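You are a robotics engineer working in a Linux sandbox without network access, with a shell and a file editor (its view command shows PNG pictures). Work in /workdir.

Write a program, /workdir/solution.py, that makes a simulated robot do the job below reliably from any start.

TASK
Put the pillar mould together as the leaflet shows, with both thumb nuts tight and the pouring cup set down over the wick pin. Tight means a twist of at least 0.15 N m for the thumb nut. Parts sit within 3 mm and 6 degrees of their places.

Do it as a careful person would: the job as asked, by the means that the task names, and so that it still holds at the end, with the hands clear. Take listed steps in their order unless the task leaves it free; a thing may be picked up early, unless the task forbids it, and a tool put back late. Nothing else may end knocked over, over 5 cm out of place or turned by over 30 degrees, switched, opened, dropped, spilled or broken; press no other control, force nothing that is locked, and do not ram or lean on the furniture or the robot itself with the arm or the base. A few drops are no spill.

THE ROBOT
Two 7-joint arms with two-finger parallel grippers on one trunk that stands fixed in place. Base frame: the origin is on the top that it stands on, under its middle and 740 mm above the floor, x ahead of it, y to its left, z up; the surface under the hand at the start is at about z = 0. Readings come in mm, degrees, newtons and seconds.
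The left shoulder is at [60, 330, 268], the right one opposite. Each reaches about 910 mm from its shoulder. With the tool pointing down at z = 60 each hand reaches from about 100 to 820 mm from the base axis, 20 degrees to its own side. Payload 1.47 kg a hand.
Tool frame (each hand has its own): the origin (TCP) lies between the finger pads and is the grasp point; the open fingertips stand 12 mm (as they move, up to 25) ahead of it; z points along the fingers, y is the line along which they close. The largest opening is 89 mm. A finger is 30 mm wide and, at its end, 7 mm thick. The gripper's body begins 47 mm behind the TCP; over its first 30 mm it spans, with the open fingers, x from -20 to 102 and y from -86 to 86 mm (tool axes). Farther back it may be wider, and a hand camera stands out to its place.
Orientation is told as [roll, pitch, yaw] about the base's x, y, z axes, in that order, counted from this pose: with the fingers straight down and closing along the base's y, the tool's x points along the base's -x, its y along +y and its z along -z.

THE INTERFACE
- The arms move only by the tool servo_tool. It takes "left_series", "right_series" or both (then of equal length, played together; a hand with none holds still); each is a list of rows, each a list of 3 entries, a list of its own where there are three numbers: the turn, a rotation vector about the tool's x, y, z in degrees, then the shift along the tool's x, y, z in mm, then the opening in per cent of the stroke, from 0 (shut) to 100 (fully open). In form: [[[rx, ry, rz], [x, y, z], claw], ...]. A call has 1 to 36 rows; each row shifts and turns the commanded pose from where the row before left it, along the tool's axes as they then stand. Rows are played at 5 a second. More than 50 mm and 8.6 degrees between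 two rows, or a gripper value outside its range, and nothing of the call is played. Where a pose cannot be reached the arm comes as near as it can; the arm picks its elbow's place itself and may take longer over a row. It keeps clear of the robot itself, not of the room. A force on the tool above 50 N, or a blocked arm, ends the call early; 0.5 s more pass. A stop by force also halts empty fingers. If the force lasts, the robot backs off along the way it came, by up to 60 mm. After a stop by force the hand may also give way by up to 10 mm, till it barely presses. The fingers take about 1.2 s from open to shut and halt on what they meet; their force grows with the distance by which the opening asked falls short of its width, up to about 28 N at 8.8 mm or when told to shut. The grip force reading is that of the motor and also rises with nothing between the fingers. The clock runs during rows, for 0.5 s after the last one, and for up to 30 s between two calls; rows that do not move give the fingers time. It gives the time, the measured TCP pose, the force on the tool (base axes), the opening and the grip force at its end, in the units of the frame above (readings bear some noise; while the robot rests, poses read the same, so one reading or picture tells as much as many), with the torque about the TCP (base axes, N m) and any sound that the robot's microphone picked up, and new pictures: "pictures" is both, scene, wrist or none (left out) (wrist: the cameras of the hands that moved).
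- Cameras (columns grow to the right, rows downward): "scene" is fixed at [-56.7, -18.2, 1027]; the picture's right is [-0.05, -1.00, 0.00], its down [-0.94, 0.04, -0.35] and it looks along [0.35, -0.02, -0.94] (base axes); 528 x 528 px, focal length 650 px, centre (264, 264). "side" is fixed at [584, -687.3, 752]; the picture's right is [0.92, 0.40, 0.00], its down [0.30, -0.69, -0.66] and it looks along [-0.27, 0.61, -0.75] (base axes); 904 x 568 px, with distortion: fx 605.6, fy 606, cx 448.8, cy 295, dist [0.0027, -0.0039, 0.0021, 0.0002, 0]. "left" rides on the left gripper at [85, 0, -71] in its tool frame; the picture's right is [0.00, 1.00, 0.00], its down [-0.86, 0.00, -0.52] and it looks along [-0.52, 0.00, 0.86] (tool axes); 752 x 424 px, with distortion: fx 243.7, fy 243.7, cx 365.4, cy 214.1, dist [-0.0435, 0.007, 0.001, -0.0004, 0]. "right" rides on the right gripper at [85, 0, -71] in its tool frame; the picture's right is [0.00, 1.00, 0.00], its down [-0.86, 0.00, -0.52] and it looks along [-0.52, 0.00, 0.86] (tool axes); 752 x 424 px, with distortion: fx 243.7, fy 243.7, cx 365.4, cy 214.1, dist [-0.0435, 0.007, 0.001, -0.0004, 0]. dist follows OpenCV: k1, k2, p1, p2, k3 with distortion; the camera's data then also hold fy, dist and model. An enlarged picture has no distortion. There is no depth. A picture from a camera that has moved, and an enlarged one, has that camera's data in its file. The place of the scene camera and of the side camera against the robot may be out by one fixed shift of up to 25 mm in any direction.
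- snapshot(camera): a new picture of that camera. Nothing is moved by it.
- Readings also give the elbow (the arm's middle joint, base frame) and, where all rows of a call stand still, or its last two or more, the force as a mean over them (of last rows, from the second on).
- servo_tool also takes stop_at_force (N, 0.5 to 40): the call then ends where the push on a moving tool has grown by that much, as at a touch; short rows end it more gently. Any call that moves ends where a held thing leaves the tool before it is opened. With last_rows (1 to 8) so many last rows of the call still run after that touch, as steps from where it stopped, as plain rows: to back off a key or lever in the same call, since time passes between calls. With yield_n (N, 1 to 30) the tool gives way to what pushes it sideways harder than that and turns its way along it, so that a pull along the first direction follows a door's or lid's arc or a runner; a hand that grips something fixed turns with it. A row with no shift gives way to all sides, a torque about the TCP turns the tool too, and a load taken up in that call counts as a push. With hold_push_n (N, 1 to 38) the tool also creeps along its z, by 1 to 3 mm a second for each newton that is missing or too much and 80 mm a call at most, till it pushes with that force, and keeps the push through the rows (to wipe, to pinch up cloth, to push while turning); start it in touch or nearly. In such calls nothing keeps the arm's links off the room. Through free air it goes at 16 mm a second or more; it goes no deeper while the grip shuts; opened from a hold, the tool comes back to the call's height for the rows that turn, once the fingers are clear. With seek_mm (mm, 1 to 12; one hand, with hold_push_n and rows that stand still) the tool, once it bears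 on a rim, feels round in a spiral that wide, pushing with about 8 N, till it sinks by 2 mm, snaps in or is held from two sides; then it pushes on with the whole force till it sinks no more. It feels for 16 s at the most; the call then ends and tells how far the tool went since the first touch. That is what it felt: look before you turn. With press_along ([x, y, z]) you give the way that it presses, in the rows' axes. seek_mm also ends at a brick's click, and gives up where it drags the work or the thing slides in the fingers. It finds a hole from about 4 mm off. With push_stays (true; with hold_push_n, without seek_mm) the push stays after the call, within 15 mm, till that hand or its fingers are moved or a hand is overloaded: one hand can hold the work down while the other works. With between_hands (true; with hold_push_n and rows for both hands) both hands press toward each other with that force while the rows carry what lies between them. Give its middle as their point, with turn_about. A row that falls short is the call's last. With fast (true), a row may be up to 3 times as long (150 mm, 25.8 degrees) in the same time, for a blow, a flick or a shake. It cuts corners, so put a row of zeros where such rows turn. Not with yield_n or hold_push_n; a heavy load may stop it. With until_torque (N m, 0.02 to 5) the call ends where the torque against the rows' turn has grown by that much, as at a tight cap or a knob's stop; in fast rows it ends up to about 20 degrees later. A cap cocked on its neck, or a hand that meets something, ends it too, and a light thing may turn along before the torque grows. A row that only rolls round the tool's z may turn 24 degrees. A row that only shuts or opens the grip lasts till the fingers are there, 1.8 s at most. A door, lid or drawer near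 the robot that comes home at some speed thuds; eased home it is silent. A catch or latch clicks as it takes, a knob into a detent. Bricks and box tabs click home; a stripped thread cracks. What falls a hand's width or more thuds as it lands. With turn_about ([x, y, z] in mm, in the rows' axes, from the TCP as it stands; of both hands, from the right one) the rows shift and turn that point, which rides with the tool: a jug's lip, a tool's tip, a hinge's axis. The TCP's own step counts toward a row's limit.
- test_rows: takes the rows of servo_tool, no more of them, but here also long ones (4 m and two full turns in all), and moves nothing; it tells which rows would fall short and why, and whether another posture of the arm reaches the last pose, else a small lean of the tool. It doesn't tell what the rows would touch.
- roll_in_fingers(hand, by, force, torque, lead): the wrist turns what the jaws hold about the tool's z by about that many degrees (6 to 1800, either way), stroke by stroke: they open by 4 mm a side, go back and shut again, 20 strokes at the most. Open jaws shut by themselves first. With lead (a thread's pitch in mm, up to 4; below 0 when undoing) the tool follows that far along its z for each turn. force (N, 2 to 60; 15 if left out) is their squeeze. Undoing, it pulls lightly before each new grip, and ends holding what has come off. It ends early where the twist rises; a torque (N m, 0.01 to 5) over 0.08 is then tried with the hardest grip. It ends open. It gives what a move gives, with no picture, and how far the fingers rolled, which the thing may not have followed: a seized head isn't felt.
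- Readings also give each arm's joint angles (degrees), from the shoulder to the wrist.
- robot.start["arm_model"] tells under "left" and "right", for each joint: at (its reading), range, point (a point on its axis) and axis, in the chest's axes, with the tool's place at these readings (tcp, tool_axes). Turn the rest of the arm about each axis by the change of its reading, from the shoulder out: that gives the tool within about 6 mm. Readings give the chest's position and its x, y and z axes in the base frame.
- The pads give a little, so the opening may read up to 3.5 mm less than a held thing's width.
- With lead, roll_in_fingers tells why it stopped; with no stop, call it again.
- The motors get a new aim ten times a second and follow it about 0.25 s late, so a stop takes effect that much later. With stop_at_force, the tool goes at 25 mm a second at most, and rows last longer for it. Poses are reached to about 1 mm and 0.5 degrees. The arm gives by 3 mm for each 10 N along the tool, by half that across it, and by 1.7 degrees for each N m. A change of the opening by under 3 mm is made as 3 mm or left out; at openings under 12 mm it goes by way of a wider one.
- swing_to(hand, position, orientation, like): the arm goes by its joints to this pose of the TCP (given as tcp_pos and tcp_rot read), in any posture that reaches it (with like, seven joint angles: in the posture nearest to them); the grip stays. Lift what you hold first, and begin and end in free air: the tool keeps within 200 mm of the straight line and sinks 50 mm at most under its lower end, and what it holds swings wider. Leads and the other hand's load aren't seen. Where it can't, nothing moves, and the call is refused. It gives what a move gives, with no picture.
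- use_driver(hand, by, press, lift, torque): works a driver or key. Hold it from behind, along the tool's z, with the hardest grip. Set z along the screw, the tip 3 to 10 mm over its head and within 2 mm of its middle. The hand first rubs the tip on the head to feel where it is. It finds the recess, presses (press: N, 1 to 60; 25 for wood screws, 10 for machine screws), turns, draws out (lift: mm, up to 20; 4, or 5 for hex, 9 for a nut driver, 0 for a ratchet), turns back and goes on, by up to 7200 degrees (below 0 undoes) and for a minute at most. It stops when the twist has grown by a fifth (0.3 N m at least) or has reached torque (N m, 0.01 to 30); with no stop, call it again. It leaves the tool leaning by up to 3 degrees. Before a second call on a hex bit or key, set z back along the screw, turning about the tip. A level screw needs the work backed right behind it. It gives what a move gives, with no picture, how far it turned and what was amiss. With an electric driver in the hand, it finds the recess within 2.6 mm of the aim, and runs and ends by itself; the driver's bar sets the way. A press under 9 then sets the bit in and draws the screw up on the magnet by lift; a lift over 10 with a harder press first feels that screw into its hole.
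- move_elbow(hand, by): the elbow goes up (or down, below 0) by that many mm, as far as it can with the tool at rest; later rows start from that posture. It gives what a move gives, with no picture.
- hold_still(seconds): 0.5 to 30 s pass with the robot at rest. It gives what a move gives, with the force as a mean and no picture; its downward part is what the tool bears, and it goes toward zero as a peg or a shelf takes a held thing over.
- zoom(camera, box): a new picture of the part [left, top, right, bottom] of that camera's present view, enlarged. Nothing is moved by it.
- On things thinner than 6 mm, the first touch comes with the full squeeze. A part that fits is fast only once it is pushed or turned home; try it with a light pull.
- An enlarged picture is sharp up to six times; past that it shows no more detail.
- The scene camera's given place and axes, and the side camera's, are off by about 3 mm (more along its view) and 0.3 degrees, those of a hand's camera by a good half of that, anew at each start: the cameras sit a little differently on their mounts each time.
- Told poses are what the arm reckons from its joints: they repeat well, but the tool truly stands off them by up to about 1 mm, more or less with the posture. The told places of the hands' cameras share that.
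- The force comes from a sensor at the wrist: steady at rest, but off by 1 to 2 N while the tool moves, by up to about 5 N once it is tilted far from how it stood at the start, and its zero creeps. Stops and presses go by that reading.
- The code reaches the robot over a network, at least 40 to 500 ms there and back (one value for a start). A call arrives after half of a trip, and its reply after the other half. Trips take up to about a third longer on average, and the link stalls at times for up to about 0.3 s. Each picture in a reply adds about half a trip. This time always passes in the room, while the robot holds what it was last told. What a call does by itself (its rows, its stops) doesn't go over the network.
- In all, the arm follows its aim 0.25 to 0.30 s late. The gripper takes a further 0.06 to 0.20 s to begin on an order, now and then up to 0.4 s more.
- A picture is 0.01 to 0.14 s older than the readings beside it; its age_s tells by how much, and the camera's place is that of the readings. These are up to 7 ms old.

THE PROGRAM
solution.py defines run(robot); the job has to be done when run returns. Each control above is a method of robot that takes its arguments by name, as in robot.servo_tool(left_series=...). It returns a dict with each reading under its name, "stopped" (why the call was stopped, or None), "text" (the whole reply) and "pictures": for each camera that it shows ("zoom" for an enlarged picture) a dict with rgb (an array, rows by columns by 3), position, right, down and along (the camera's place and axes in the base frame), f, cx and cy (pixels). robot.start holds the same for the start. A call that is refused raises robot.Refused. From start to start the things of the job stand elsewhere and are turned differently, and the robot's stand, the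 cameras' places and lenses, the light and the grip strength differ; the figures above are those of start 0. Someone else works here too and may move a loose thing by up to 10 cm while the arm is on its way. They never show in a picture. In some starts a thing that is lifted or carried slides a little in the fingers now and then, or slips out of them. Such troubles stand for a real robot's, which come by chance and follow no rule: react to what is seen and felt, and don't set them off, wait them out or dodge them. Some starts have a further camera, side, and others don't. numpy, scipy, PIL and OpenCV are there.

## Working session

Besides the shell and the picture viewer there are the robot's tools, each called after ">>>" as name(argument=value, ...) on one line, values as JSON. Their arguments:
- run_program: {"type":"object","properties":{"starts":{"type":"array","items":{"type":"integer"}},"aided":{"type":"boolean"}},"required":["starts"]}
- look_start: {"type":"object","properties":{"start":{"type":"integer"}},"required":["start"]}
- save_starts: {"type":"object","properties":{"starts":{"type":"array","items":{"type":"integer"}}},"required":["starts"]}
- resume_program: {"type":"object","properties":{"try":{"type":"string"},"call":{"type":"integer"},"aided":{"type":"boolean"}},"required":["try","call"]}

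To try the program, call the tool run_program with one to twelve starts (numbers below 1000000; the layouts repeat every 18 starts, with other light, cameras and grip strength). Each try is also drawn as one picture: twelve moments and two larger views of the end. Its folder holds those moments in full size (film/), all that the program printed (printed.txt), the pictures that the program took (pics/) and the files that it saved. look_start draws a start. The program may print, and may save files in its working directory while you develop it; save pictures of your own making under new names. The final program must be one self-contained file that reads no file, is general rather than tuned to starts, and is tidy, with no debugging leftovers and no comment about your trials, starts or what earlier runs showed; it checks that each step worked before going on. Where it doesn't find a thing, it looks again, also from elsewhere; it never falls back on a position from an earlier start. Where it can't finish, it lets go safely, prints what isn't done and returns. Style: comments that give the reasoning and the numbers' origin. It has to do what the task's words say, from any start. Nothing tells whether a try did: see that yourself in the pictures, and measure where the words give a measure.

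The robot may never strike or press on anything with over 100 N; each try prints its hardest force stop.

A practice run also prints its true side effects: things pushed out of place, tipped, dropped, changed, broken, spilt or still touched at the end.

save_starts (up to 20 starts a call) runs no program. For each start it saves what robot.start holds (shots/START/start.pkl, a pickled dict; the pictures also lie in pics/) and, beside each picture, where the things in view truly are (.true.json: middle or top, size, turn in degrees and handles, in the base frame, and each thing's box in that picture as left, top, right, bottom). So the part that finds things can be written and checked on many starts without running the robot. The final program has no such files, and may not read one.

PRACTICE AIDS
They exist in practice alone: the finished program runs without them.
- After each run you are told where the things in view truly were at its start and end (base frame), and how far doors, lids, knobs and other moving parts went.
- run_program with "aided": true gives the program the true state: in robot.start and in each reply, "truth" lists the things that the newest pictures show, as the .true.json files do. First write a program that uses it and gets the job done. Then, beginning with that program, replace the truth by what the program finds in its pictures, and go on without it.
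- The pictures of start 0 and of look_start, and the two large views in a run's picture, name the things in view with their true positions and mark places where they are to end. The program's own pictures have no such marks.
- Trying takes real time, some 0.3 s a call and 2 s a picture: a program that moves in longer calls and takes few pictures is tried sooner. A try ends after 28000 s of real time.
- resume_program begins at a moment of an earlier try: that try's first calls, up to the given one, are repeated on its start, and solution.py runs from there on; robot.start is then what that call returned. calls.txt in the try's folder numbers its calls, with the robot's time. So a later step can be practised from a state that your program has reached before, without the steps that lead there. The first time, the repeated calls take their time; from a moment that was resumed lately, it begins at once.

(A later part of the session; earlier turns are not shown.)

```bash
cd /workdir && cat src/80_job.py; cat dbg.py; cat L
```

```text
# ----------------------------------------------------------------------------------------
# The job
# ----------------------------------------------------------------------------------------

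TIGHT = 0.25  # N m: the task's 0.15 with room for the error of the wrist's sensor
MOST_SETBACKS = 16
# Where a part does not go in, it is tried at these offsets: along the line of sight, in
# which the pictures are least sure, and across it. Each chamfer takes up about 1.5 mm.
POKES = [(0, 0), (1.5, 0), (-1.5, 0), (0, 1.5), (0, -1.5), (3.2, 0), (-3.2, 0), (0, 3), (0, -3)]


class Job:
    def __init__(self, robot):
        self.rig = Rig(robot)
        self.scout, self.bench, self.hands = Scout(self.rig), self.rig.bench, self.rig.hands
        nuts = [step for step in STEPS if step.shape is NUT]
        self.tasks = [(self.get_bearings, None)]
        for step in STEPS:
            self.tasks.append((self.fit_part, step))
            if step in nuts:  # the first nut is tried again once the second has drawn down
                self.tasks += [(self.tighten, nut) for nut in nuts[nuts.index(step)::-1]]
        self.tasks.append((self.finish, None))

    def run(self):
        setbacks, pending = 0, None
        try:
            while self.tasks:
                try:
                    if pending:
                        self.recover(pending)
                        pending = None
                    action, step = self.tasks[0]
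                    action(*[step] if step else [])
                    self.tasks.pop(0)
                except Setback as setback:
                    print(f"Setback: {setback}.")
                    setbacks, pending = setbacks + 1, setback
                    if setbacks > MOST_SETBACKS:
                        raise GiveUp("too many setbacks") from None
            print("The mould is put together, both nuts are tight and the cup is on.")
        except GiveUp as reason:
            self.give_up(reason)

    # -- tasks ----------------------------------------------------------------------------

    def get_bearings(self):
        self.scout.find_base()
        for hand in self.hands[::-1]:
            self.scout.calibrate(hand)
        self.scout.survey()

    def fit_part(self, step):
        hand, seat = self.fetch(step)
        try:
            self.insert(hand, step, seat)
        except Setback:
            # A part that slips out right over its place may well land on it.
            hand.rest(1.5)
            if hand.load or math.dist(place(hand.pose)[:2], place(self.bench.base.pose)[:2]) > 70:
                raise
        self.release(hand, RELEASE_PLAY)
        if not self.scout.inspect(hand, step, seat):
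            raise Setback(f"the {step.name} is not on its seat")

    def tighten(self, step):
        """Run the nut down its stud till it takes the torque, and check that it is down."""
        bench, nut = self.bench, self.bench.in_mould(step)
        seat = shift(0, 0, -THREAD_LENGTH) @ step.seats[0]
        down, planner = Part(NUT, bench.base.pose @ seat), Planner(bench, without=step)
        hand, grasp = min(itertools.product(self.hands, grasps_from_above(NUT)), key=lambda way:
                          planner.cost(way[0], down, way[1], PICK_PLAY)
                          + math.dist(place(way[0].pose), nut.middle) / 100)
        self.rig.park(hand.other)
        self.rig.swing_over(hand, nut.pose @ grasp.pose)
        hand.set_opening(grasp.width + 12)
        self.scout.sight_base(hand)
        lowest = bench.base.pose @ seat @ grasp.pose
        hand.move(at_height(lowest, hand.aim[2, 3]))
        height = nut.pose[2, 3] - down.pose[2, 3]
        for _ in range(5):  # a call makes about two and a half turns
            # The fingers follow the thread down, but have to stay clear of the plate.
            tool = shift(0, 0, max(height, 2)) @ lowest
            tool = about(place(tool), turn(Z, heading(hand.aim[:3, 0]) - heading(tool[:3, 0]))) @ tool
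            if not hand.feel(tool, 6):
                raise Setback(f"the fingers touched something beside the {step.name}")
            tight = hand.roll(1800, TIGHT)
            height = hand.pose[2, 3] - lowest[2, 3]
            if tight:
                break
        self.rig.rise(hand)
        seated = self.scout.inspect(hand, step, seat)
        if not seated:
            self.tasks.insert(0, (self.fit_part, step))
        if not (tight and seated):
            raise Setback(f"the {step.name} has not come down tight on the plate")

    def finish(self):
        for hand in self.hands:
            self.rig.park(hand)

    # -- fetching -------------------------------------------------------------------------

    def free_seats(self, step):
        taken = [apply(pose, step.shape.middle) for done, pose in self.bench.fitted.items()
                 if done.shape is step.shape]
        return [seat for seat in step.seats
                if all(math.dist(apply(seat, step.shape.middle), spot) > 10 for spot in taken)]

    def plan(self, step, parts):
        """The best (cost, hand, grasp, seat, part) for the step; no hand if there is none."""
        def fitting(part, seats):
            return *Planner(self.bench, part).fitting(self.hands, part, seats), part

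        seats = self.free_seats(step)
        if step.shape is HALF and len(parts) == len(seats) == 2:
            # The wrists turn less than a full turn, so it matters which half goes on which side.
            pairs = [[fitting(part, [seat]) for part, seat in zip(parts, order)]
                     for order in (seats, seats[::-1])]
            plans = min(pairs, key=lambda pair: sum(min(plan[0], 50) for plan in pair))
        else:
            plans = [fitting(part, seats) for part in parts]
        return min(plans, key=lambda plan: plan[0])

    def fetch(self, step):
        """Take a part for the step, standing it up first if need be. Returns hand and seat."""
        for _ in range(6):
            parts = [part for part in self.bench.loose if part.shape is step.shape]
            if not parts:
                raise GiveUp(f"the {step.name} is not to be found")
            _, hand, grasp, seat, part = self.plan(step, parts)
            if hand is None:
                self.stage(parts)
            elif self.pick(hand, part, grasp):
                return hand, seat
        raise Setback(f"the {step.name} does not come to lie so that it can be fitted")

    def stage(self, parts):
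        for part in sorted(parts, key=lambda part: part.tilt):
            if part.shape is PIN:  # its ends are alike, so try the other one
                part.pose = part.pose @ about(PIN.middle, turn(X, 180 * (part.tilt > 25)))
                return
            plan = Planner(self.bench, part).staging(self.hands, part)
            if plan:
                hand, grasp, pose = plan
                if self.pick(hand, part, grasp):
                    self.rig.swing_over(hand, pose @ inverse(hand.load.pose))
                    self.scout.sight_load(hand)
                    self.bench.loose.append(self.set_down(hand, pose))
                return
        raise Setback(f"no hand gets at the {parts[0].shape.name}")

    def pick(self, hand, part, grasp):
        """Look at the part closely and take it; False if it lies so that the grasp won't do."""
        def tool():
            pose = part.pose @ grasp.pose
            if angle_between(pose[:3, 2], -Z) < 2.5:  # no more than the error of the pictures
                pose = about(place(pose), least_turn(pose[:3, 2], -Z)) @ pose
            return pose

        def poised():
            """With the fingers just above the part's top."""
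            return shift(0, 0, part.skin[:, 2].max() + 12 - lowest_point(tool())) @ tool()

        def will_do():
            return (alike(tool(), planned, 15, 12)
                    and Planner(self.bench, part).room(tool(), grasp.width, PICK_PLAY) > 0.5)

        name, planned = part.shape.name, tool()
        self.rig.park(hand.other)
        views = [self.rig.look_across(hand, part, tool())]
        self.scout.confirm(part, views, 8)
        if not will_do():
            return False
        self.rig.swing_over(hand, tool())
        hand.set_opening(grasp.width + PICK_PLAY)
        if not hand.feel(poised(), 4, step=10):
            raise Setback(f"something is in the way above the {name}")
        views.append(hand.look_at(part.corners, 10))
        self.scout.confirm(part, views, 4)
        if not will_do():
            return False
        hand.move(poised())
        # For a lying pin the fingertips have to be right down on the board.
        hand.feel(shift(0, 0, -2 * (part.shape is PIN and part.tilt > 45)) @ tool(), 4)
        if hand.pose[2, 3] > tool()[2, 3] + 2.5:
            hand.shunned.append(tool())
            raise Setback(f"the fingers touched something beside the {name}")
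        hand.set_opening(0)
        # A rubber half gives by 4 mm.
        if not max(grasp.width - 5.5, 1.5) < hand.width < grasp.width + 1.3:
            hand.set_opening(grasp.width + PICK_PLAY)
            raise Setback(f"the fingers did not close on the {name}")
        hand.load = Load(part, grasp, hand.pose, hand.width)
        self.bench.loose.remove(part)
        if not hand.feel(shift(0, 0, 30) @ hand.aim, 15):
            raise Setback(f"the {name} does not come free")
        return True

    # -- placing --------------------------------------------------------------------------

    def insert(self, hand, step, seat):
        bench = self.bench

        def tool(height, aside=0.0):
            return bench.base.pose @ seat @ shift(0, aside, height) @ inverse(hand.load.pose)

        def lower(goal):
            """Straight over the goal first, then down to it."""
            hand.move(at_height(goal, max(goal[2, 3], hand.aim[2, 3])))
            if not hand.feel(goal, 4):
                raise Setback(f"the {step.name} touched something above its place")

        # A half comes down a little outward, clear of its mate.
        aside, hover = 3.0 * (step.shape is HALF), step.entry + 9
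        self.rig.swing_over(hand, tool(0, aside))
        self.scout.sight_load(hand)
        view = self.scout.sight_base(hand)
        lead = self.pin_lean(hand, view) if step.shape is CUP else np.zeros(3)
        if step.shape is PIN:
            # How far the pin stands out of the fingers is felt on the floor beside its hole.
            lower(tool(hover + 20, 9))
            if hand.feel(tool(step.entry - 25, 9), 2):
                raise Setback("the wick pin does not reach the floor of the pocket")
            felt = at_height(hand.load.at(hand.pose).pose, BOARD_TOP + POCKET_FLOOR)
            hand.load.pose = inverse(hand.pose) @ felt
            hand.move(tool(hover, 9))
        lower(tool(hover, aside))
        sight = unit((place(hand.load.at(view.tool).pose) - view.eye) * (1, 1, 0))
        for along, across in POKES:
            self.scout.sight_load(hand)
            self.scout.sight_base(hand)
            offset = shift(along * sight + across * np.cross(Z, sight))
            bias = hand.home_in(shift(lead) @ offset @ tool(step.entry + 1.5),
                                place(hand.load.pose), step.push)
            if bias is not None:
                hand.feel(bias @ offset @ tool(-3), step.push, step=2.5)
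            # A nut that hangs on its stud by friction drops to the thread once it is let go.
            if hand.pose[2, 3] - tool(0)[2, 3] < (step.entry - 2.5 if step.shape is NUT else 1.5):
                return
            hand.move(at_height(hand.aim, tool(hover)[2, 3]))
        raise Setback(f"the {step.name} does not go home")

    def pin_lean(self, hand, view):
        """How far the top of the wick pin, which has play in its hole, is off the middle."""
        upright = Part(PIN, self.bench.base.pose @ STEPS[0].seats[0])
        others = self.bench.parts(without=STEPS[0]) + [hand.load.at(view.tool)]
        pin, share = fit(upright, [view], (0.1, 0.1, 0.1, 1.2, 1.2, 0.1), 4, others,
                         frame=shift(place(upright.pose)))
        return (pin.axis - Z) * (1, 1, 0) * PIN_LENGTH * (share > 0.6)

    def set_down(self, hand, pose):
        """Lower the load toward that pose till it touches, and let go."""
        tool = pose @ inverse(hand.load.pose)
        hand.move(at_height(tool, max(hand.aim[2, 3], tool[2, 3])))
        hand.feel(shift(0, 0, -6) @ tool, 3)
        part = Part(hand.load.shape, pose)
        self.release(hand, PICK_PLAY)
        return resting(part.shape, shift(-place(pose)) @ pose, part.middle,
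                       self.bench.support(part.middle))

    def release(self, hand, play):
        if hand.load:
            width, hand.load = hand.load.grasp.width, None
            hand.set_opening(width + play)
        self.rig.rise(hand)

    # -- setbacks -------------------------------------------------------------------------

    def empty_hands(self):
        """Put back what a hand still holds, and bring both up to the travelling height."""
        for hand in self.hands:
            hand.rest(1.5)  # lets the fingers shut, if they have lost their load
            if hand.load:
                self.rig.swing_over(hand, hand.load.origin @ inverse(hand.load.pose))
                self.set_down(hand, hand.load.origin)
            self.rig.rise(hand)

    def recover(self, setback):
        undisturbed = isinstance(setback, OutOfReach) and not any(h.load for h in self.hands)
        self.empty_hands()
        if not undisturbed and self.tasks[0][0] != self.get_bearings:
            self.scout.survey()

    def give_up(self, reason):
        for action in (self.empty_hands, self.empty_hands, self.finish):
            try:
                action()
            except Setback as setback:
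                print(f"Setback: {setback}.")
        undone = [("fit the " if action == self.fit_part else "tighten the ") + step.name
                  for action, step in self.tasks if step]
        print(f"Giving up: {reason}. Not done: {', '.join(dict.fromkeys(undone))}.")


def run(robot):
    Job(robot).run()


# ======== development hooks (not part of the final program) ========
import time as _time, pickle as _pickle, traceback as _tb, sys as _sys
from PIL import Image as _Image
np.set_printoptions(precision=2, suppress=True, linewidth=200)
_N = {"call": 0, "fit": 0}
_SAVE = []
_LOG = []
_print = print
def print(*a):
    _LOG.append(" ".join(map(str, a))); _print(*a)
def _log(*a): _LOG.append(" ".join(map(str, a)))
def _v(a, n=1): return "(" + ",".join(f"{x:.{n}f}" for x in a) + ")"
def _desc(p):
    return f"{p.shape.name} {_v(p.middle, 2)} yaw {heading(p.pose[:3,0]):.2f} tilt {p.tilt:.2f}"
def _who():
    f = _sys._getframe(2); names = []
    while f and len(names) < 2:
        if not f.f_code.co_name.startswith(("_", "<", "play", "run", "refit")): names.append(f.f_code.co_name)
        f = f.f_back
    return "<".join(names)
class _Spy:
    def __init__(s, robot): s.r = robot; s.start = robot.start; s.Refused = robot.Refused
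    def __getattr__(s, name):
        def call(**kw):
            r = getattr(s.r, name)(**kw); _N["call"] += 1
            if name in ("zoom", "snapshot"):
                return r
            if name == "test_rows":
                _log(f"#{_N['call']} test_rows {r['text'][:300]}"); return r
            for n in ("left", "right"):
                if kw.get("hand") == n or n + "_series" in kw:
                    opt = {k: v for k, v in kw.items() if k not in ("hand", "like", "position", "orientation") and "series" not in k}
                    extra = [l for l in r["text"].split("\n") if not l.startswith(("left_", "right_", "t:", "chest", "left joints", "right joints", "stopped in row"))]
                    _log(f"#{_N['call']} t{r['t']:.0f} {_who()} {n[0].upper()} {_v(r[n+'_tcp_pos'])} {_v(r[n+'_tcp_rot'])} F{_v(r[n+'_ft_force'])} Tz{r[n+'_torque'][2]} w{r[n+'_width']}"
                          + (f" q{[round(v) for v in r[n+'_joint angles']]}" if name == "swing_to" else "") + "".join(f" {k[:4]}={v}" for k, v in opt.items())
                          + ((" TOUCH" if "as much as was asked" in r["stopped"] else f" STOP {r['stopped'][:200]}") if r["stopped"] else "") + (f" {extra}" if extra else ""))
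            return r
        return call
_fit = fit
def fit(part, views, spread, reach, others=(), frame=None, calibrate=None):
    fix0 = [v.camera.fix.copy() for v in views]
    out, share = _fit(part, views, spread, reach, others, frame, calibrate)
    who = _who()
    if "pose_by_colour" not in who:
        _N["fit"] += 1
        d = inverse(frame if frame is not None else shift(part.middle))
        m = d @ out.pose @ inverse(part.pose) @ inverse(d)
        _log(f"   fit{_N['fit']} {who} {_desc(out)} share {share:.2f} moved {_v(place(m))} {_v(rotation_vector(m))}"
              + (f" fix {place(calibrate.fix)} {rotation_vector(calibrate.fix)}" if calibrate else ""))
        _SAVE.append(dict(n=_N["fit"], who=who, shape=part.shape.name, pose=part.pose, out=out.pose, share=share, spread=spread, reach=reach, frame=frame,
                          others=[(o.shape.name, o.pose) for o in others], views=[(v._id, f, v.camera.fix.copy()) for v, f in zip(views, fix0)]))
    return out, share
_pbc = pose_by_colour
def pose_by_colour(shape, views, xy, support, others=()):
    out, score = _pbc(shape, views, xy, support, others)
    _N["fit"] += 1
    _log(f"   fit{_N['fit']} by_colour {np.array(xy)} {_desc(out)} score {score:.2f}")
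    _SAVE.append(dict(n=_N["fit"], who="colour", shape=shape.name, pose=out.pose, out=out.pose, share=score, xy=xy,
                      others=[(o.shape.name, o.pose) for o in others], views=[(v._id, v.camera.fix.copy(), v.camera.fix.copy()) for v in views]))
    return out, score
_VIEWS = []
_vinit = View.__init__
def _view_init(self, picture, camera, tool=None, width=None, gain=None):
    _vinit(self, picture, camera, tool, width, gain)
    self._id = len(_VIEWS)
    pic = dict(picture); pic["rgb"] = cv2.imencode(".png", np.ascontiguousarray(picture["rgb"]))[1]
    _VIEWS.append((pic, camera.name, tool, width, self.gain, _N["call"]))
View.__init__ = _view_init
_run = run
def run(robot):
    t = _time.process_time()
    try:
        _run(_Spy(robot))
    except Exception:
        _log(_tb.format_exc()); print("CRASH", _tb.format_exc().strip().split("\n")[-1])
    print("cpu", round(_time.process_time() - t), "pictures", len(_VIEWS), "calls", _N["call"])
    open("log.txt", "w").write("\n".join(_LOG) + "\n")
    _pickle.dump((_VIEWS, _SAVE), open("fits.pkl", "wb"))
#!/bin/bash
# L run_start [grep pattern] [cols] : compact log
r=${1%_*}; s=${1#*_}; [ "$r" = "$1" ] && s='*'
d=$(ls -d /workdir/runs/$(printf %03d $r)_start$s | head -1); shift
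grep -vE "swing<|move<travel|set_opening<pick.*F\(-?0\.[0-9],-?0\.[0-9],-?0\.[0-9]\).*w(2[12]|6[3-9]|7[0-9]|4[23])" $d/log.txt | grep -E "${1:-.}" | cut -c1-${2:-200}
```

```bash
cd /workdir && cat src/30_vision.py
```

```text
# ----------------------------------------------------------------------------------------
# Vision
# ----------------------------------------------------------------------------------------

class Camera:
    """fix is the camera's true pose in the frame of its told pose; calibration finds it."""

    def __init__(self, name):
        self.name, self.fix = name, np.eye(4)


def told_pose(picture):
    return from_axes(*(picture[key] for key in ("position", "right", "down", "along")))


class View:
    """One picture with its camera; for a hand camera also the tool's pose and opening."""

    def __init__(self, picture, camera, tool=None, width=None, gain=None):
        self.camera, self.told, self.tool, self.width = camera, told_pose(picture), tool, width
        self.focal = np.array([picture["f"], picture.get("fy", picture["f"])])
        self.centre = np.array([picture["cx"], picture["cy"]]) - 0.5  # array indices
        self.dist = np.array(picture.get("dist", np.zeros(5)), float)
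        rgb = picture["rgb"].astype(np.float32)
        self.size = np.array(rgb.shape[1::-1])
        self.gain = grey_balance(rgb) if gain is None else gain
        self.rgb = rgb * self.gain
        self._layers = {}

    @property
    def pose(self):
        return self.told @ self.camera.fix

    @property
    def eye(self):
        return place(self.pose)

    def project(self, points):
        """Pixels of points; those behind the lens or far outside it land off the picture."""
        local = apply(inverse(self.pose), points)
        depth = np.maximum(local[..., 2], 1e-3)
        x, y = local[..., 0] / depth, local[..., 1] / depth
        k1, k2, p1, p2, k3 = self.dist
        r2 = np.minimum(x * x + y * y, 6.0)
        scale = 1 + r2 * (k1 + r2 * (k2 + r2 * k3))
        bent = np.stack([x * scale + 2 * p1 * x * y + p2 * (r2 + 2 * x * x),
                         y * scale + 2 * p2 * x * y + p1 * (r2 + 2 * y * y)], -1)
        return np.where(r2[..., None] < 6.0, bent * self.focal + self.centre, -1e4)

    def rays(self, pixels):
        flat = (np.asarray(pixels, float).reshape(-1, 1, 2) - self.centre) / self.focal
        flat = cv2.undistortPoints(flat, np.eye(3), self.dist).reshape(-1, 2)
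        return unit(np.c_[flat, np.ones(len(flat))]) @ self.pose[:3, :3].T

    def on_level(self, pixels, z):
        """Where the rays through the pixels meet the level plane at height z."""
        rays = self.rays(pixels)
        return self.eye + rays * ((z - self.eye[2]) / np.minimum(rays[:, 2], -1e-3))[:, None]

    def pixels_per_mm(self, point):
        return self.focal[0] / max(apply(inverse(self.pose), point)[2], 20.0)

    def in_frame(self, pixels, margin=3):
        return np.all((pixels >= margin) & (pixels < self.size - margin), axis=-1)

    def behind_gripper(self, points):
        """Which points this camera's own fingers or palm hide."""
        if self.tool is None:
            return np.zeros(len(points), bool)
        to_tool = inverse(self.tool)
        eye = apply(to_tool, self.eye)
        ways = apply(to_tool, points) - eye
        boxes = gripper_boxes(self.width)[:-3] + [[-1, -0.3, -1], [1, 0.3, 1]]
        cuts = (boxes[:, :, None, :] - eye) / np.where(abs(ways) < 1e-9, 1e-9, ways)
        enter, leave = cuts.min(1).max(-1), cuts.max(1).min(-1)
        return np.any((enter < leave) & (enter < 1) & (leave > 0), axis=0)

    def layer(self, colour, blur):
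        """The share (0..1) of a colour in each pixel; for None, the shades themselves."""
        if (colour, blur) not in self._layers:
            if colour is None:
                image = np.sqrt(self.rgb + 10)  # evens out edges in light and in shadow
            else:
                image = colour_share(cv2.GaussianBlur(self.rgb, (0, 0), 0.8), colour)
            self._layers[colour, blur] = cv2.GaussianBlur(image, (0, 0), blur)
        return self._layers[colour, blur]


def grey_balance(rgb):
    """Gains that take out the colour cast: board, table and walls are mostly grey."""
    pixels = rgb[::4, ::4].reshape(-1, 3)
    top, low = pixels.max(1), pixels.min(1)
    grey = pixels[(top > 45) & (top < 250) & (top - low < 0.25 * top)]
    if len(grey) < 200:
        return np.ones(3, np.float32)
    return 1 / np.median(grey / grey.mean(1, keepdims=True), axis=0)


def colour_share(rgb, colour):
    """Chroma over brightness, so that shadow hardly matters; 0.5 is the border.

    The parts reach about twice the border's value. The pink wall, the blue-grey camera
    pole and the wooden stand (against yellow) stay at about half of it.
    """
    r, g, b = np.moveaxis(rgb / (rgb.sum(-1, keepdims=True) + 25), -1, 0)
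    strength = {"pink": lambda: np.minimum(r - g, 2.2 * (b - g)) / 0.09,
                "blue": lambda: np.minimum(b - r, 2.5 * (g - r)) / 0.14,
                "yellow": lambda: np.minimum(g - b, r - b) / 0.14}[colour]()
    return np.clip(strength - 0.5, 0, 1).astype(np.float32)


def crosses(part, points, directions, steps):
    """Whether the lines from points along directions, tried at steps, enter the part."""
    to_part = inverse(part.pose)
    start, way = apply(to_part, points), directions @ to_part[:3, :3].T
    near = np.linalg.norm(np.cross(part.shape.middle - start, way), axis=1) < part.shape.radius
    hit = np.zeros(len(points), bool)
    tried = start[near, None] + steps[:, None] * way[near, None]
    hit[near] = part.shape.contains(tried).any(1)
    return hit


SIGHT_STEPS = np.r_[0.3, 0.6, 1, 1.5, 2.2, 3, 4, 5.5, np.arange(7, 200, 2.0)]


def visible_edges(part, view, others):
    """Edge samples of a part that the view shows: points and tangents, in the base frame."""
    samples = part.shape.edges_from(apply(inverse(part.pose), view.eye))
    points, tangents = apply(part.pose, samples[:, :3]), samples[:, 3:] @ part.pose[:3, :3].T
    keep = view.in_frame(view.project(points)) & ~view.behind_gripper(points)
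    for blocker in (part, *others):
        index = np.flatnonzero(keep)
        keep[index] = ~crosses(blocker, points[index], unit(view.eye - points[index]), SIGHT_STEPS)
    return points[keep], tangents[keep]


class Edges:
    """The visible edge samples of a part in a view, each with the picture's edges near it.

    With by_colour only the silhouette counts, and only where the part's colour ends the
    right way round: that finds the part from far off. Without, any change of shade does.
    """

    PEAKS = 4

    def __init__(self, part, view, others, reach, by_colour):
        self.view = view
        points, tangents = visible_edges(part, view, others)
        sight = unit(view.eye - points)
        across = unit(np.cross(tangents, sight))
        if by_colour:
            steps = np.r_[-SIGHT_STEPS[:50], 0, SIGHT_STEPS[:50]]
            inner, outer = (crosses(part, points + s * across, sight, steps) for s in (-0.7, 0.7))
            across *= np.where(inner, 1, -1)[:, None]
            keep = inner != outer
            for other in others:
                if other.shape.colour == part.shape.colour:  # no border shows against it
                    keep &= ~crosses(other, points + 3 * across, -sight, SIGHT_STEPS)
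            points, tangents, across = points[keep], tangents[keep], across[keep]
        self.local = apply(inverse(part.pose), points)
        pixels = view.project(points)
        along = unit(view.project(points + 0.1 * tangents) - pixels)
        self.normals = along[:, ::-1] * [1, -1]
        self.normals *= np.sign(((view.project(points + across) - pixels) * self.normals)
                                .sum(1, keepdims=True))
        self.scale = view.pixels_per_mm(part.middle)
        self.peaks = self.strength = np.zeros((len(points), self.PEAKS))
        if len(points):
            self._search(pixels, along, max(reach * self.scale, 3.0),
                         part.shape.colour if by_colour else None)

    def _search(self, pixels, along, reach, colour):
        step = max(0.5, reach / 24)
        offsets = step * np.arange(-round(reach / step) - 2, round(reach / step) + 3)
        image = self.view.layer(colour, max(0.7, round(step)))
        profile = 0
        for slide in (-1.5, 0, 1.5):  # a mean along the edge quiets the grain
            at = (pixels + slide * along)[:, None] + offsets[:, None] * self.normals[:, None]
            profile = profile + cv2.remap(image, at.astype(np.float32), None, cv2.INTER_CUBIC,
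                                          borderMode=cv2.BORDER_REPLICATE) / 3
        change = profile[:, :-2] - profile[:, 2:]
        # Scaled so that a clear edge gives about 1 and grain about 0.1.
        slope = np.maximum(change, 0) / 0.15 if colour else np.linalg.norm(change, axis=2) / 0.6
        before, here, after = slope[:, :-2], slope[:, 1:-1], slope[:, 2:]
        strength = here * ((here > before) & (here >= after) & (here > 0.2))
        exact = offsets[2:-2] + step * (before - after) / (2 * np.minimum(
            before - 2 * here + after, -1e-6))
        best = np.argsort(-strength, axis=1)[:, :self.PEAKS]
        self.strength = np.minimum(np.take_along_axis(strength, best, 1), 2.0)
        found = np.where(self.strength > 0, np.take_along_axis(exact, best, 1), 0)
        self.peaks = (pixels * self.normals).sum(1, keepdims=True) + found

    def levels(self, pose):
        """The samples' places along their normals, in pixels, with the part at pose."""
        return (self.view.project(apply(pose, self.local)) * self.normals).sum(1)

    def match(self, levels, tolerance):
        """Each sample's distance to the edge that suits it best, and the trust in it."""
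        sigma = max(tolerance * self.scale, 0.7)
        gaps = self.peaks - levels[:, None]
        trust = np.sqrt(self.strength) * np.exp(-0.5 * (gaps / sigma) ** 2)
        best = trust.argmax(1)[:, None]
        return (np.take_along_axis(gaps, best, 1)[:, 0],
                np.take_along_axis(trust, best, 1)[:, 0] / sigma ** 2)

    def hits(self, pose):
        near = abs(self.peaks - self.levels(pose)[:, None]) < max(0.35 * self.scale, 1.0)
        return np.any(near & (self.strength > 0), axis=1)


# How far a pose may stray from the first guess: three shifts (mm), three turns (degrees).
FREE = (10, 10, 10, 20, 20, 20)
RESTING = (10, 10, 1.5, 0.3, 0.3, 10)
LEVEL = (10, 10, 0.01, 0.01, 0.01, 10)
MOUNT_SPREAD = (2.5, 2.5, 3.5, 0.25, 0.25, 0.25)  # the stated error of a hand camera's pose


def nudge(step):
    return shift(step[:3]) @ turn(step[3:])


def fit(part, views, spread, reach, others=(), frame=None, calibrate=None):
    """Move the part until its edges lie on those of the pictures.

    It moves in the axes of frame (by default the base's, about the part's middle), held
    back by spread. reach is how far off the guess may be. calibrate names a camera whose
    mounting error is found along with it. Returns the part and the share of its visible
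    edges that the pictures bear out.
    """
    frame = shift(part.middle) if frame is None else frame
    start, first_fix = inverse(frame) @ part.pose, calibrate and calibrate.fix
    prior = 1 / np.square(np.r_[spread, MOUNT_SPREAD if calibrate else []])
    state = np.zeros(len(prior))

    def pose_for(values):
        if calibrate:
            calibrate.fix = first_fix @ nudge(values[6:])
        return frame @ nudge(values[:6]) @ start

    coarse = [reach / 2 ** k for k in range(6) if reach / 2 ** k > 1.1]
    stages = [(stage, bool(part.shape.colour)) for stage in coarse]
    stages += [(stage, False) for stage in (1.8, 1.0, 0.7) if stage <= reach]
    for stage, by_colour in stages:
        moved = Part(part.shape, pose_for(state))
        found = [Edges(moved, view, others, stage, by_colour) for view in views]
        found = [edges for edges in found if len(edges.local)]
        if not found:
            return Part(part.shape, pose_for(0 * state)), 0.0

        def levels(values):
            pose = pose_for(values)
            return np.concatenate([edges.levels(pose) for edges in found])

        jacobian = np.column_stack([(levels(state + 0.01 * e) - levels(state - 0.01 * e)) / 0.02
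                                    for e in np.eye(len(state))])
        for tolerance in stage * np.geomspace(0.6, 0.2, 6):
            pose = pose_for(state)
            gaps, trust = np.hstack([edges.match(edges.levels(pose), tolerance) for edges in found])
            weighted = jacobian.T * trust * 0.25  # neighbouring samples share their errors
            state = state + np.linalg.solve(weighted @ jacobian + np.diag(prior),
                                            weighted @ gaps - prior * state)
    pose = pose_for(state)
    hits = np.concatenate([edges.hits(pose) for edges in found])
    return Part(part.shape, pose), hits.sum() / max(len(hits), 25)


def levelled(part):
    """The part turned by the least angle that lays it squarely on a level top."""
    up = part.pose[2, :3]
    if part.shape.is_round and abs(up[2]) < 0.7:
        square = up * (1, 1, 0)
    else:
        square = up * (abs(up) == abs(up).max())
    return part.moved(about(part.middle, least_turn(part.pose[:3, :3] @ square, Z)))


def refit(part, views, reach, others=()):
    """Fit a part that most likely rests squarely, but may lean on something."""
    if part.shape is PIN and part.tilt < 10:  # it stands in a hole, and can only lean
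        return fit(part, views, (1.5, 1.5, 0.3, 1.2, 1.2, 0.1), min(reach, 4), others,
                   frame=shift(place(part.pose)))
    rested, share = levelled(part), 0.0
    if alike(rested.pose, part.pose, math.inf, 20):
        rested, share = fit(rested, views, RESTING, reach, others)
    if share > 0.85:
        return rested, share
    tilted, tilted_share = fit(part, views, FREE, reach, others)
    return (tilted, tilted_share) if tilted_share > share + 0.08 else (rested, share)


def blobs(view, colour, z, known):
    """Patches of a colour that are no known part: their middles at height z and sizes in mm^2."""
    mask = (view.layer(colour, 0.7) > 0.5).astype(np.uint8)
    mask = cv2.morphologyEx(mask, cv2.MORPH_CLOSE, np.ones((3, 3), np.uint8))
    for part in known:
        if part.shape.colour == colour or part.shape in (STAND, BAR):  # wood may pass for yellow
            mask[cv2.dilate(silhouette(part, view, 1), np.ones((7, 7), np.uint8)) > 0] = 0
    _, _, stats, centres = cv2.connectedComponentsWithStats(mask)
    result = []
    for area, centre in zip(stats[1:, cv2.CC_STAT_AREA], centres[1:]):
        if area >= 20:
            point = view.on_level(centre, z)[0]
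            slant = unit(point - view.eye) @ view.pose[:3, 2]
            if not view.behind_gripper(point[None])[0]:
                result.append((point, area * slant / view.pixels_per_mm(point) ** 2))
    return result


def silhouette(part, view, shrink):
    """The part's outline filled in, in a picture that is shrink times smaller."""
    pixels = np.round((view.project(part.skin) + 0.5) / shrink - 0.5).astype(int)
    size = np.round(view.size / shrink).astype(int)
    pixels = pixels[np.all((pixels >= 0) & (pixels < size), axis=1)]
    mask = np.zeros(size[::-1], np.uint8)
    mask[pixels[:, 1], pixels[:, 0]] = 1
    return cv2.morphologyEx(mask, cv2.MORPH_CLOSE, np.ones((3, 3), np.uint8))


def colour_match(part, view, search):
    """How well the part's silhouette covers a patch of its colour and ends where that ends.

    Returns the best match (1 is perfect) within search mm, and the part slid there.
    """
    shrink = max(1.0, round(2.0 * view.pixels_per_mm(part.middle) * 2) / 2)
    body = silhouette(part, view, shrink)
    if body.sum() < 10:
        return 0.0, part
    fringe = cv2.dilate(body, np.ones((5, 5), np.uint8))
    x, y, w, h = cv2.boundingRect(fringe)
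    fringe = fringe - body
    template = (body / body.sum() - 0.7 * fringe / max(fringe.sum(), 1))[y:y + h, x:x + w]
    pad = round(search * view.pixels_per_mm(part.middle) / shrink)
    share = cv2.resize(view.layer(part.shape.colour, 0.7), body.shape[::-1],
                       interpolation=cv2.INTER_AREA)
    window = np.pad(share, pad)[y:y + h + 2 * pad, x:x + w + 2 * pad]
    scores = cv2.matchTemplate(window, template.astype(np.float32), cv2.TM_CCORR)
    _, best, _, spot = cv2.minMaxLoc(scores)
    middle = part.middle
    moved = view.on_level(view.project(middle) + shrink * (np.array(spot) - pad), middle[2])[0]
    return best, part.moved(shift(moved - middle))


def pose_by_colour(shape, views, xy, support, others=()):
    """Find how a coloured part lies near xy, trying each way in which it can rest.

    support(xy) is the height of the top there. Returns the part and a score up to 1,
    which favours the upright pose a little, as the likeliest.
    """
    guesses = []
    for index, rest in enumerate(shape.rests):
        spins = shape.is_round and abs(rest[2, 2]) > 0.99
        ranked = []
        for yaw in [0] if spins else range(0, 360, 15):
            part = resting(shape, turn(Z, yaw) @ rest, xy, support(xy))
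            _, part = colour_match(part, views[0], 45)
            _, part = colour_match(part, views[0], 8)
            ranked.append((np.mean([colour_match(part, view, 8)[0] for view in views]), part))
        ranked.sort(key=lambda guess: -guess[0])
        # A half turned end for end looks much the same, so keep the runner-up as well.
        unlike = [guess for guess in ranked
                  if not alike(guess[1].pose, ranked[0][1].pose, math.inf, 100)]
        guesses += ranked[:1] + unlike[:1]
    guesses.sort(key=lambda guess: -guess[0])
    results = []
    for match, part in guesses[:6]:
        if match > guesses[0][0] - 0.2:
            part, share = refit(part, views, 8, others)
            match = np.mean([colour_match(part, view, 0)[0] for view in views])
            results.append((part, (share + match) / 2 + 0.03 * (part.tilt < 5)))
    return max(results, key=lambda result: result[1])


def poses_by_edges(part, view, area, count=3, grid=2.0):
    """Likely places within area (x0, y0, x1, y1) for a part that rests as it does over the origin.

    The picture is mapped onto the level at which the part has most edges, and these are
    slid and turned over it. Edge directions are doubled, so light and dark may swap.
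    """
    samples = part.shape.edges_from(apply(inverse(part.pose), (0, 0, 1e4)))
    points, tangents = apply(part.pose, samples[:, :3]), samples[:, 3:] @ part.pose[:3, :3].T
    top = max(points[:, 2], key=lambda z: (abs(points[:, 2] - z) < 0.5).sum() + z / 99)
    on_top = abs(points[:, 2] - top) < 0.5
    points, tangents = points[on_top] @ (1, 1j, 0), tangents[on_top] @ (1, 1j, 0)
    plane = np.stack(np.meshgrid(np.arange(area[0], area[2], grid),
                                 np.arange(area[1], area[3], grid), top), -1)[:, :, 0]
    pixels = view.project(plane)
    image = cv2.remap(view.layer(None, 0.7).mean(2), pixels.astype(np.float32), None,
                      cv2.INTER_LINEAR, borderMode=cv2.BORDER_REPLICATE)
    slope = (cv2.Sobel(image, -1, 1, 0) + 1j * cv2.Sobel(image, -1, 0, 1)) / 8
    field = slope ** 2 / (abs(slope) ** 2 + 0.15 ** 2) * view.in_frame(pixels)
    half = math.ceil(part.shape.radius / grid)
    found = []
    for yaw in range(0, 180, 2):
        spin = np.exp(1j * math.radians(yaw))
        cells = np.round(points * spin / grid) + half * (1 + 1j)
        template = np.zeros((2 * half + 1, 2 * half + 1), complex)
        np.add.at(template, (cells.imag.astype(int), cells.real.astype(int)),
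                  -(tangents * spin) ** 2 / len(cells))
        scores = sum(cv2.filter2D(take(field).astype(np.float32), -1,
                                  take(template).astype(np.float32),
                                  borderType=cv2.BORDER_CONSTANT) for take in (np.real, np.imag))
        _, score, _, (column, row) = cv2.minMaxLoc(scores)
        found.append((score, part.moved(shift(plane[row, column, :2], 0) @ turn(Z, yaw))))
    result = []
    for score, guess in sorted(found, key=lambda item: -item[0]):
        if all(math.dist(guess.middle, other.middle) > 15 for _, other in result):
            result.append((score, guess))
    return result[:count]


def enlarge(robot, view, points, margin):
    """Have the camera of a view enlarge the points, with margin mm around them."""
    points = np.reshape(points, (-1, 3))
    pixels = np.clip(view.project(points), 0, view.size)
    low, high = pixels.min(0), pixels.max(0)
    size = high - low + 2 * margin * view.pixels_per_mm(points.mean(0))
    size = view.size * np.clip((size / view.size).max(), 1 / 6, 1)  # sharp up to six times
    corner = np.clip((low + high - size) / 2, 0, view.size - size)
    box = [int(value) for value in (*corner, *(corner + size))]
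    return robot.zoom(camera=view.camera.name, box=box)["pictures"]["zoom"]
```

```bash
cd /workdir && cat xp1.py; grep -n "thumb nut" runs/011_start1/log.txt | head -3 | cut -c1-100; ./L 11_1 | awk '/sight_load<insert thumb nut/{f=1} f' | head -60 | cut -c1-175
```

```text
def run(robot):
    rig = Rig(robot); R, Lh = rig.hands
    out = []
    for hand, start in ((R, (300, 150, 250, -200)), (Lh, (330, 200, 250, 180))):
        rig.park(hand.other)
        rig.travel(hand, pointing_down(start[:3], start[3]))
        for z in (40, 195):
            for x, y in ((159, 262), (200, 262), (193, 333), (149, 13), (185, 273), (167,145), (230, 350)):
                for yaw in (90, 135, 180, 225, 270):
                    goal = pointing_down((x, y, z), yaw)
                    r = robot.test_rows(**hand.series([pointing_down((x, y, 250), yaw), goal]))
                    own = Planner(rig.bench).way_down(hand, goal, goal, hand.other.joints)[0]
                    out.append(f"{hand.name[0]} {x},{y},{z} y{yaw} own {own is not None} gap {gripper_gap(goal, STROKE, rig.bench.columns):.0f}: {r['text']}")
    open("log.txt", "w").write("\n".join(out))
20:   fit7 by_colour [ 539.23 -252.64] thumb nut (539.27,-253.28,10.57) yaw 83.99 tilt 54.61 score 0
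22:   fit9 by_colour [494.92 -86.72] thumb nut (494.68,-86.86,16.61) yaw 0.00 tilt 0.03 score 0.89
24:   fit11 by_colour [344.46 343.76] thumb nut (331.64,337.25,19.30) yaw -61.74 tilt 107.50 score 0
   fit79 sight_load<insert thumb nut (362.97,-26.57,174.61) yaw 179.88 tilt 0.46 share 0.98 moved (0.2,-0.1,0.1) (-0.0,0.1,-0.0)
   fit80 sight_base<insert mould base (363.04,30.09,69.51) yaw -90.10 tilt 0.03 share 0.97 moved (0.4,0.4,-0.0) (-0.0,0.0,0.1)
#264 t361 move<lower R (362.9,-26.3,195.5) (0.3,-0.3,119.8) F(0.0,0.6,0.6) Tz0.02 w25.7
#265 t363 feel<lower R (363.1,-26.2,167.3) (-0.2,-0.1,119.9) F(0.0,0.3,0.7) Tz0.0 w25.7 stop=4
   fit81 sight_load<insert thumb nut (363.39,-26.40,146.26) yaw 179.88 tilt 0.23 share 0.97 moved (-0.1,0.0,0.1) (0.1,0.2,-0.0)
   fit82 sight_base<insert mould base (363.03,29.96,69.51) yaw -90.10 tilt 0.03 share 0.97 moved (-0.0,-0.1,0.0) (-0.0,0.0,-0.0)
#269 t365 feel<home_in R (363.1,-26.2,165.9) (0.3,-0.3,119.8) F(-0.2,0.6,0.5) Tz0.0 w25.7 stop=5
#270 t366 feel<home_in R (363.1,-25.9,163.3) (0.3,-0.3,119.8) F(-0.1,0.4,0.4) Tz0.0 w25.7 stop=5
#271 t367 feel<home_in R (362.2,-26.1,161.1) (0.3,-0.3,119.8) F(-0.2,0.7,0.5) Tz0.01 w25.7 stop=5
#272 t368 feel<home_in R (363.2,-25.9,159.6) (0.3,-0.3,119.8) F(-0.2,0.6,0.4) Tz0.01 w25.7 stop=5
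#273 t369 feel<insert R (363.3,-25.3,156.7) (0.3,-0.3,120.1) F(-0.1,0.7,0.6) Tz0.01 w25.7 stop=5 TOUCH
#274 t370 move<insert R (362.6,-25.8,167.0) (0.3,-0.3,120.1) F(0.1,0.5,0.3) Tz0.0 w25.7
   fit83 sight_load<insert thumb nut (362.86,-25.94,146.06) yaw -179.85 tilt 0.36 share 0.99 moved (0.0,-0.0,-0.0) (0.1,0.1,-0.0)
   fit84 sight_base<insert mould base (362.86,29.95,69.51) yaw -90.10 tilt 0.03 share 0.97 moved (-0.2,-0.0,-0.0) (-0.0,0.0,0.0)
#278 t372 feel<home_in R (361.7,-25.0,165.9) (0.1,-0.8,120.1) F(0.3,0.5,0.5) Tz0.01 w25.7 stop=5
#279 t373 feel<home_in R (361.8,-25.1,163.4) (0.1,-0.8,119.6) F(0.2,0.7,0.5) Tz0.01 w25.7 stop=5
#280 t374 feel<home_in R (361.5,-23.9,161.5) (0.1,-0.8,120.1) F(-0.1,0.6,0.4) Tz0.01 w25.7 stop=5
#281 t374 feel<home_in R (362.8,-24.9,160.0) (0.1,-0.8,120.1) F(-0.3,0.8,0.5) Tz0.01 w25.7 stop=5
#282 t376 feel<insert R (363.4,-25.0,157.4) (0.1,-0.8,120.1) F(-0.2,0.2,0.9) Tz-0.01 w25.7 stop=5 TOUCH
#283 t376 move<insert R (362.0,-24.5,167.4) (0.0,-0.8,119.6) F(-0.2,1.0,0.2) Tz0.0 w25.7
   fit85 sight_load<insert thumb nut (362.12,-24.96,146.01) yaw 179.68 tilt 0.48 share 0.98 moved (-0.0,0.0,0.0) (0.0,-0.2,-0.0)
   fit86 sight_base<insert mould base (362.85,29.91,69.51) yaw -90.08 tilt 0.03 share 0.98 moved (-0.0,-0.0,0.0) (-0.0,0.0,0.0)
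#287 t379 feel<home_in R (362.9,-26.9,165.7) (0.1,-0.3,119.6) F(0.0,0.7,0.5) Tz-0.01 w25.7 stop=5
#288 t380 feel<home_in R (362.5,-27.0,163.4) (0.1,-0.3,119.6) F(-0.2,0.7,0.4) Tz0.0 w25.7 stop=5
#289 t381 feel<home_in R (363.8,-27.7,162.3) (0.1,-0.3,120.1) F(-0.2,0.9,0.5) Tz0.0 w25.7 stop=5
#290 t381 feel<home_in R (363.4,-26.7,159.9) (0.1,-0.3,120.1) F(-0.2,0.8,0.3) Tz0.0 w25.7 stop=5
#291 t384 feel<insert R (362.9,-26.9,149.3) (0.0,-0.5,119.7) F(-0.4,1.6,1.5) Tz0.03 w25.7 stop=5 TOUCH
#292 t384 set_opening<release R (363.2,-28.0,149.5) (0.0,-0.5,119.7) F(-0.1,0.9,1.0) Tz0.01 w34.3
#293 t386 move<rise R (363.4,-27.5,192.7) (0.0,-0.5,119.7) F(-0.3,0.7,0.6) Tz0.0 w34.3
   fit87 inspect<fit_part thumb nut (363.32,-27.40,129.23) yaw 179.91 tilt 0.30 share 0.91 moved (0.5,-1.3,0.7) (-0.1,0.2,-0.0)
#297 test_rows every row is in reach
#298 t395 set_opening<tighten R (363.3,-26.6,192.1) (0.2,0.2,29.9) F(-0.3,0.7,0.9) Tz0.01 w37.6
   fit88 sight_base<tighten mould base (363.05,29.44,69.51) yaw -90.20 tilt 0.03 share 0.95 moved (0.2,-0.5,-0.0) (-0.0,0.0,-0.1)
#301 t401 move<tighten R (361.7,-26.6,192.0) (0.0,-0.1,96.7) F(-0.3,0.8,0.3) Tz0.01 w37.6 ['right hand out of reach, approached as far as the arm can: row 11 (row 11: joint 2,
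Setback: the right arm fell short of a pose.
#306 test_rows every row is in reach
#307 t416 set_opening<tighten R (363.0,-26.8,192.5) (0.2,0.2,29.6) F(-0.1,0.7,0.7) Tz-0.01 w37.6
   fit89 sight_base<tighten mould base (363.13,29.33,69.51) yaw -90.23 tilt 0.03 share 0.98 moved (0.1,-0.1,0.0) (-0.0,0.0,-0.0)
#310 t422 move<tighten R (361.8,-26.9,192.3) (0.0,-0.1,96.7) F(-0.5,1.3,0.4) Tz0.0 w37.6 ['right hand out of reach, approached as far as the arm can: row 11 (row 11: joint 2, 
Setback: the right arm fell short of a pose.
#314 test_rows every row is in reach
#315 t435 set_opening<tighten R (363.2,-27.5,192.3) (-0.2,0.0,29.8) F(-0.3,0.5,0.7) Tz0.02 w37.6
   fit90 sight_base<tighten mould base (362.79,29.34,69.51) yaw -90.21 tilt 0.03 share 0.95 moved (-0.3,0.0,-0.0) (-0.0,0.0,0.0)
#318 t440 move<tighten R (362.2,-26.6,191.7) (0.2,0.0,96.6) F(-0.4,1.0,0.6) Tz0.01 w37.6 ['right hand out of reach, approached as far as the arm can: row 11 (row 11: joint 2, 
Setback: the right arm fell short of a pose.
#322 test_rows every row is in reach
#323 t456 set_opening<tighten R (363.2,-27.1,192.2) (0.0,0.1,30.0) F(-0.3,0.9,0.6) Tz-0.01 w37.6
   fit91 sight_base<tighten mould base (363.04,29.41,69.51) yaw -90.23 tilt 0.04 share 0.95 moved (0.2,0.1,-0.0) (-0.0,0.0,-0.0)
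#326 t461 move<tighten R (361.3,-26.8,192.1) (0.1,0.1,96.6) F(-0.3,0.9,0.8) Tz0.0 w37.6 ['right hand out of reach, approached as far as the arm can: row 11 (row 11: joint 2, 7
Setback: the right arm fell short of a pose.
#330 test_rows every row is in reach
#331 t474 set_opening<tighten R (363.5,-27.0,192.4) (-0.1,0.3,29.8) F(-0.1,1.0,0.6) Tz0.0 w37.6
   fit92 sight_base<tighten mould base (363.26,29.45,69.51) yaw -90.23 tilt 0.03 share 0.96 moved (0.2,0.0,-0.0) (-0.0,-0.0,-0.0)
#334 t479 move<tighten R (362.0,-26.8,193.1) (0.1,0.2,96.7) F(0.0,0.9,0.8) Tz0.0 w37.6 ['right hand out of reach, approached as far as the arm can: row 11 (row 11: joint 2, 7 
Setback: the right arm fell short of a pose.
#338 test_rows every row is in reach
#339 t492 set_opening<tighten R (363.0,-26.7,192.1) (-0.1,0.2,29.9) F(0.2,1.0,1.0) Tz0.0 w37.6
   fit93 sight_base<tighten mould base (363.00,29.51,69.51) yaw -90.21 tilt 0.04 share 0.98 moved (-0.3,0.1,0.0) (-0.0,0.0,0.0)
#342 t497 move<tighten R (362.6,-26.6,191.4) (0.3,0.1,96.4) F(0.1,0.8,0.8) Tz0.0 w37.6 ['right hand out of reach, approached as far as the arm can: row 11 (row 11: joint 7 at 
Setback: the right arm fell short of a pose.
```

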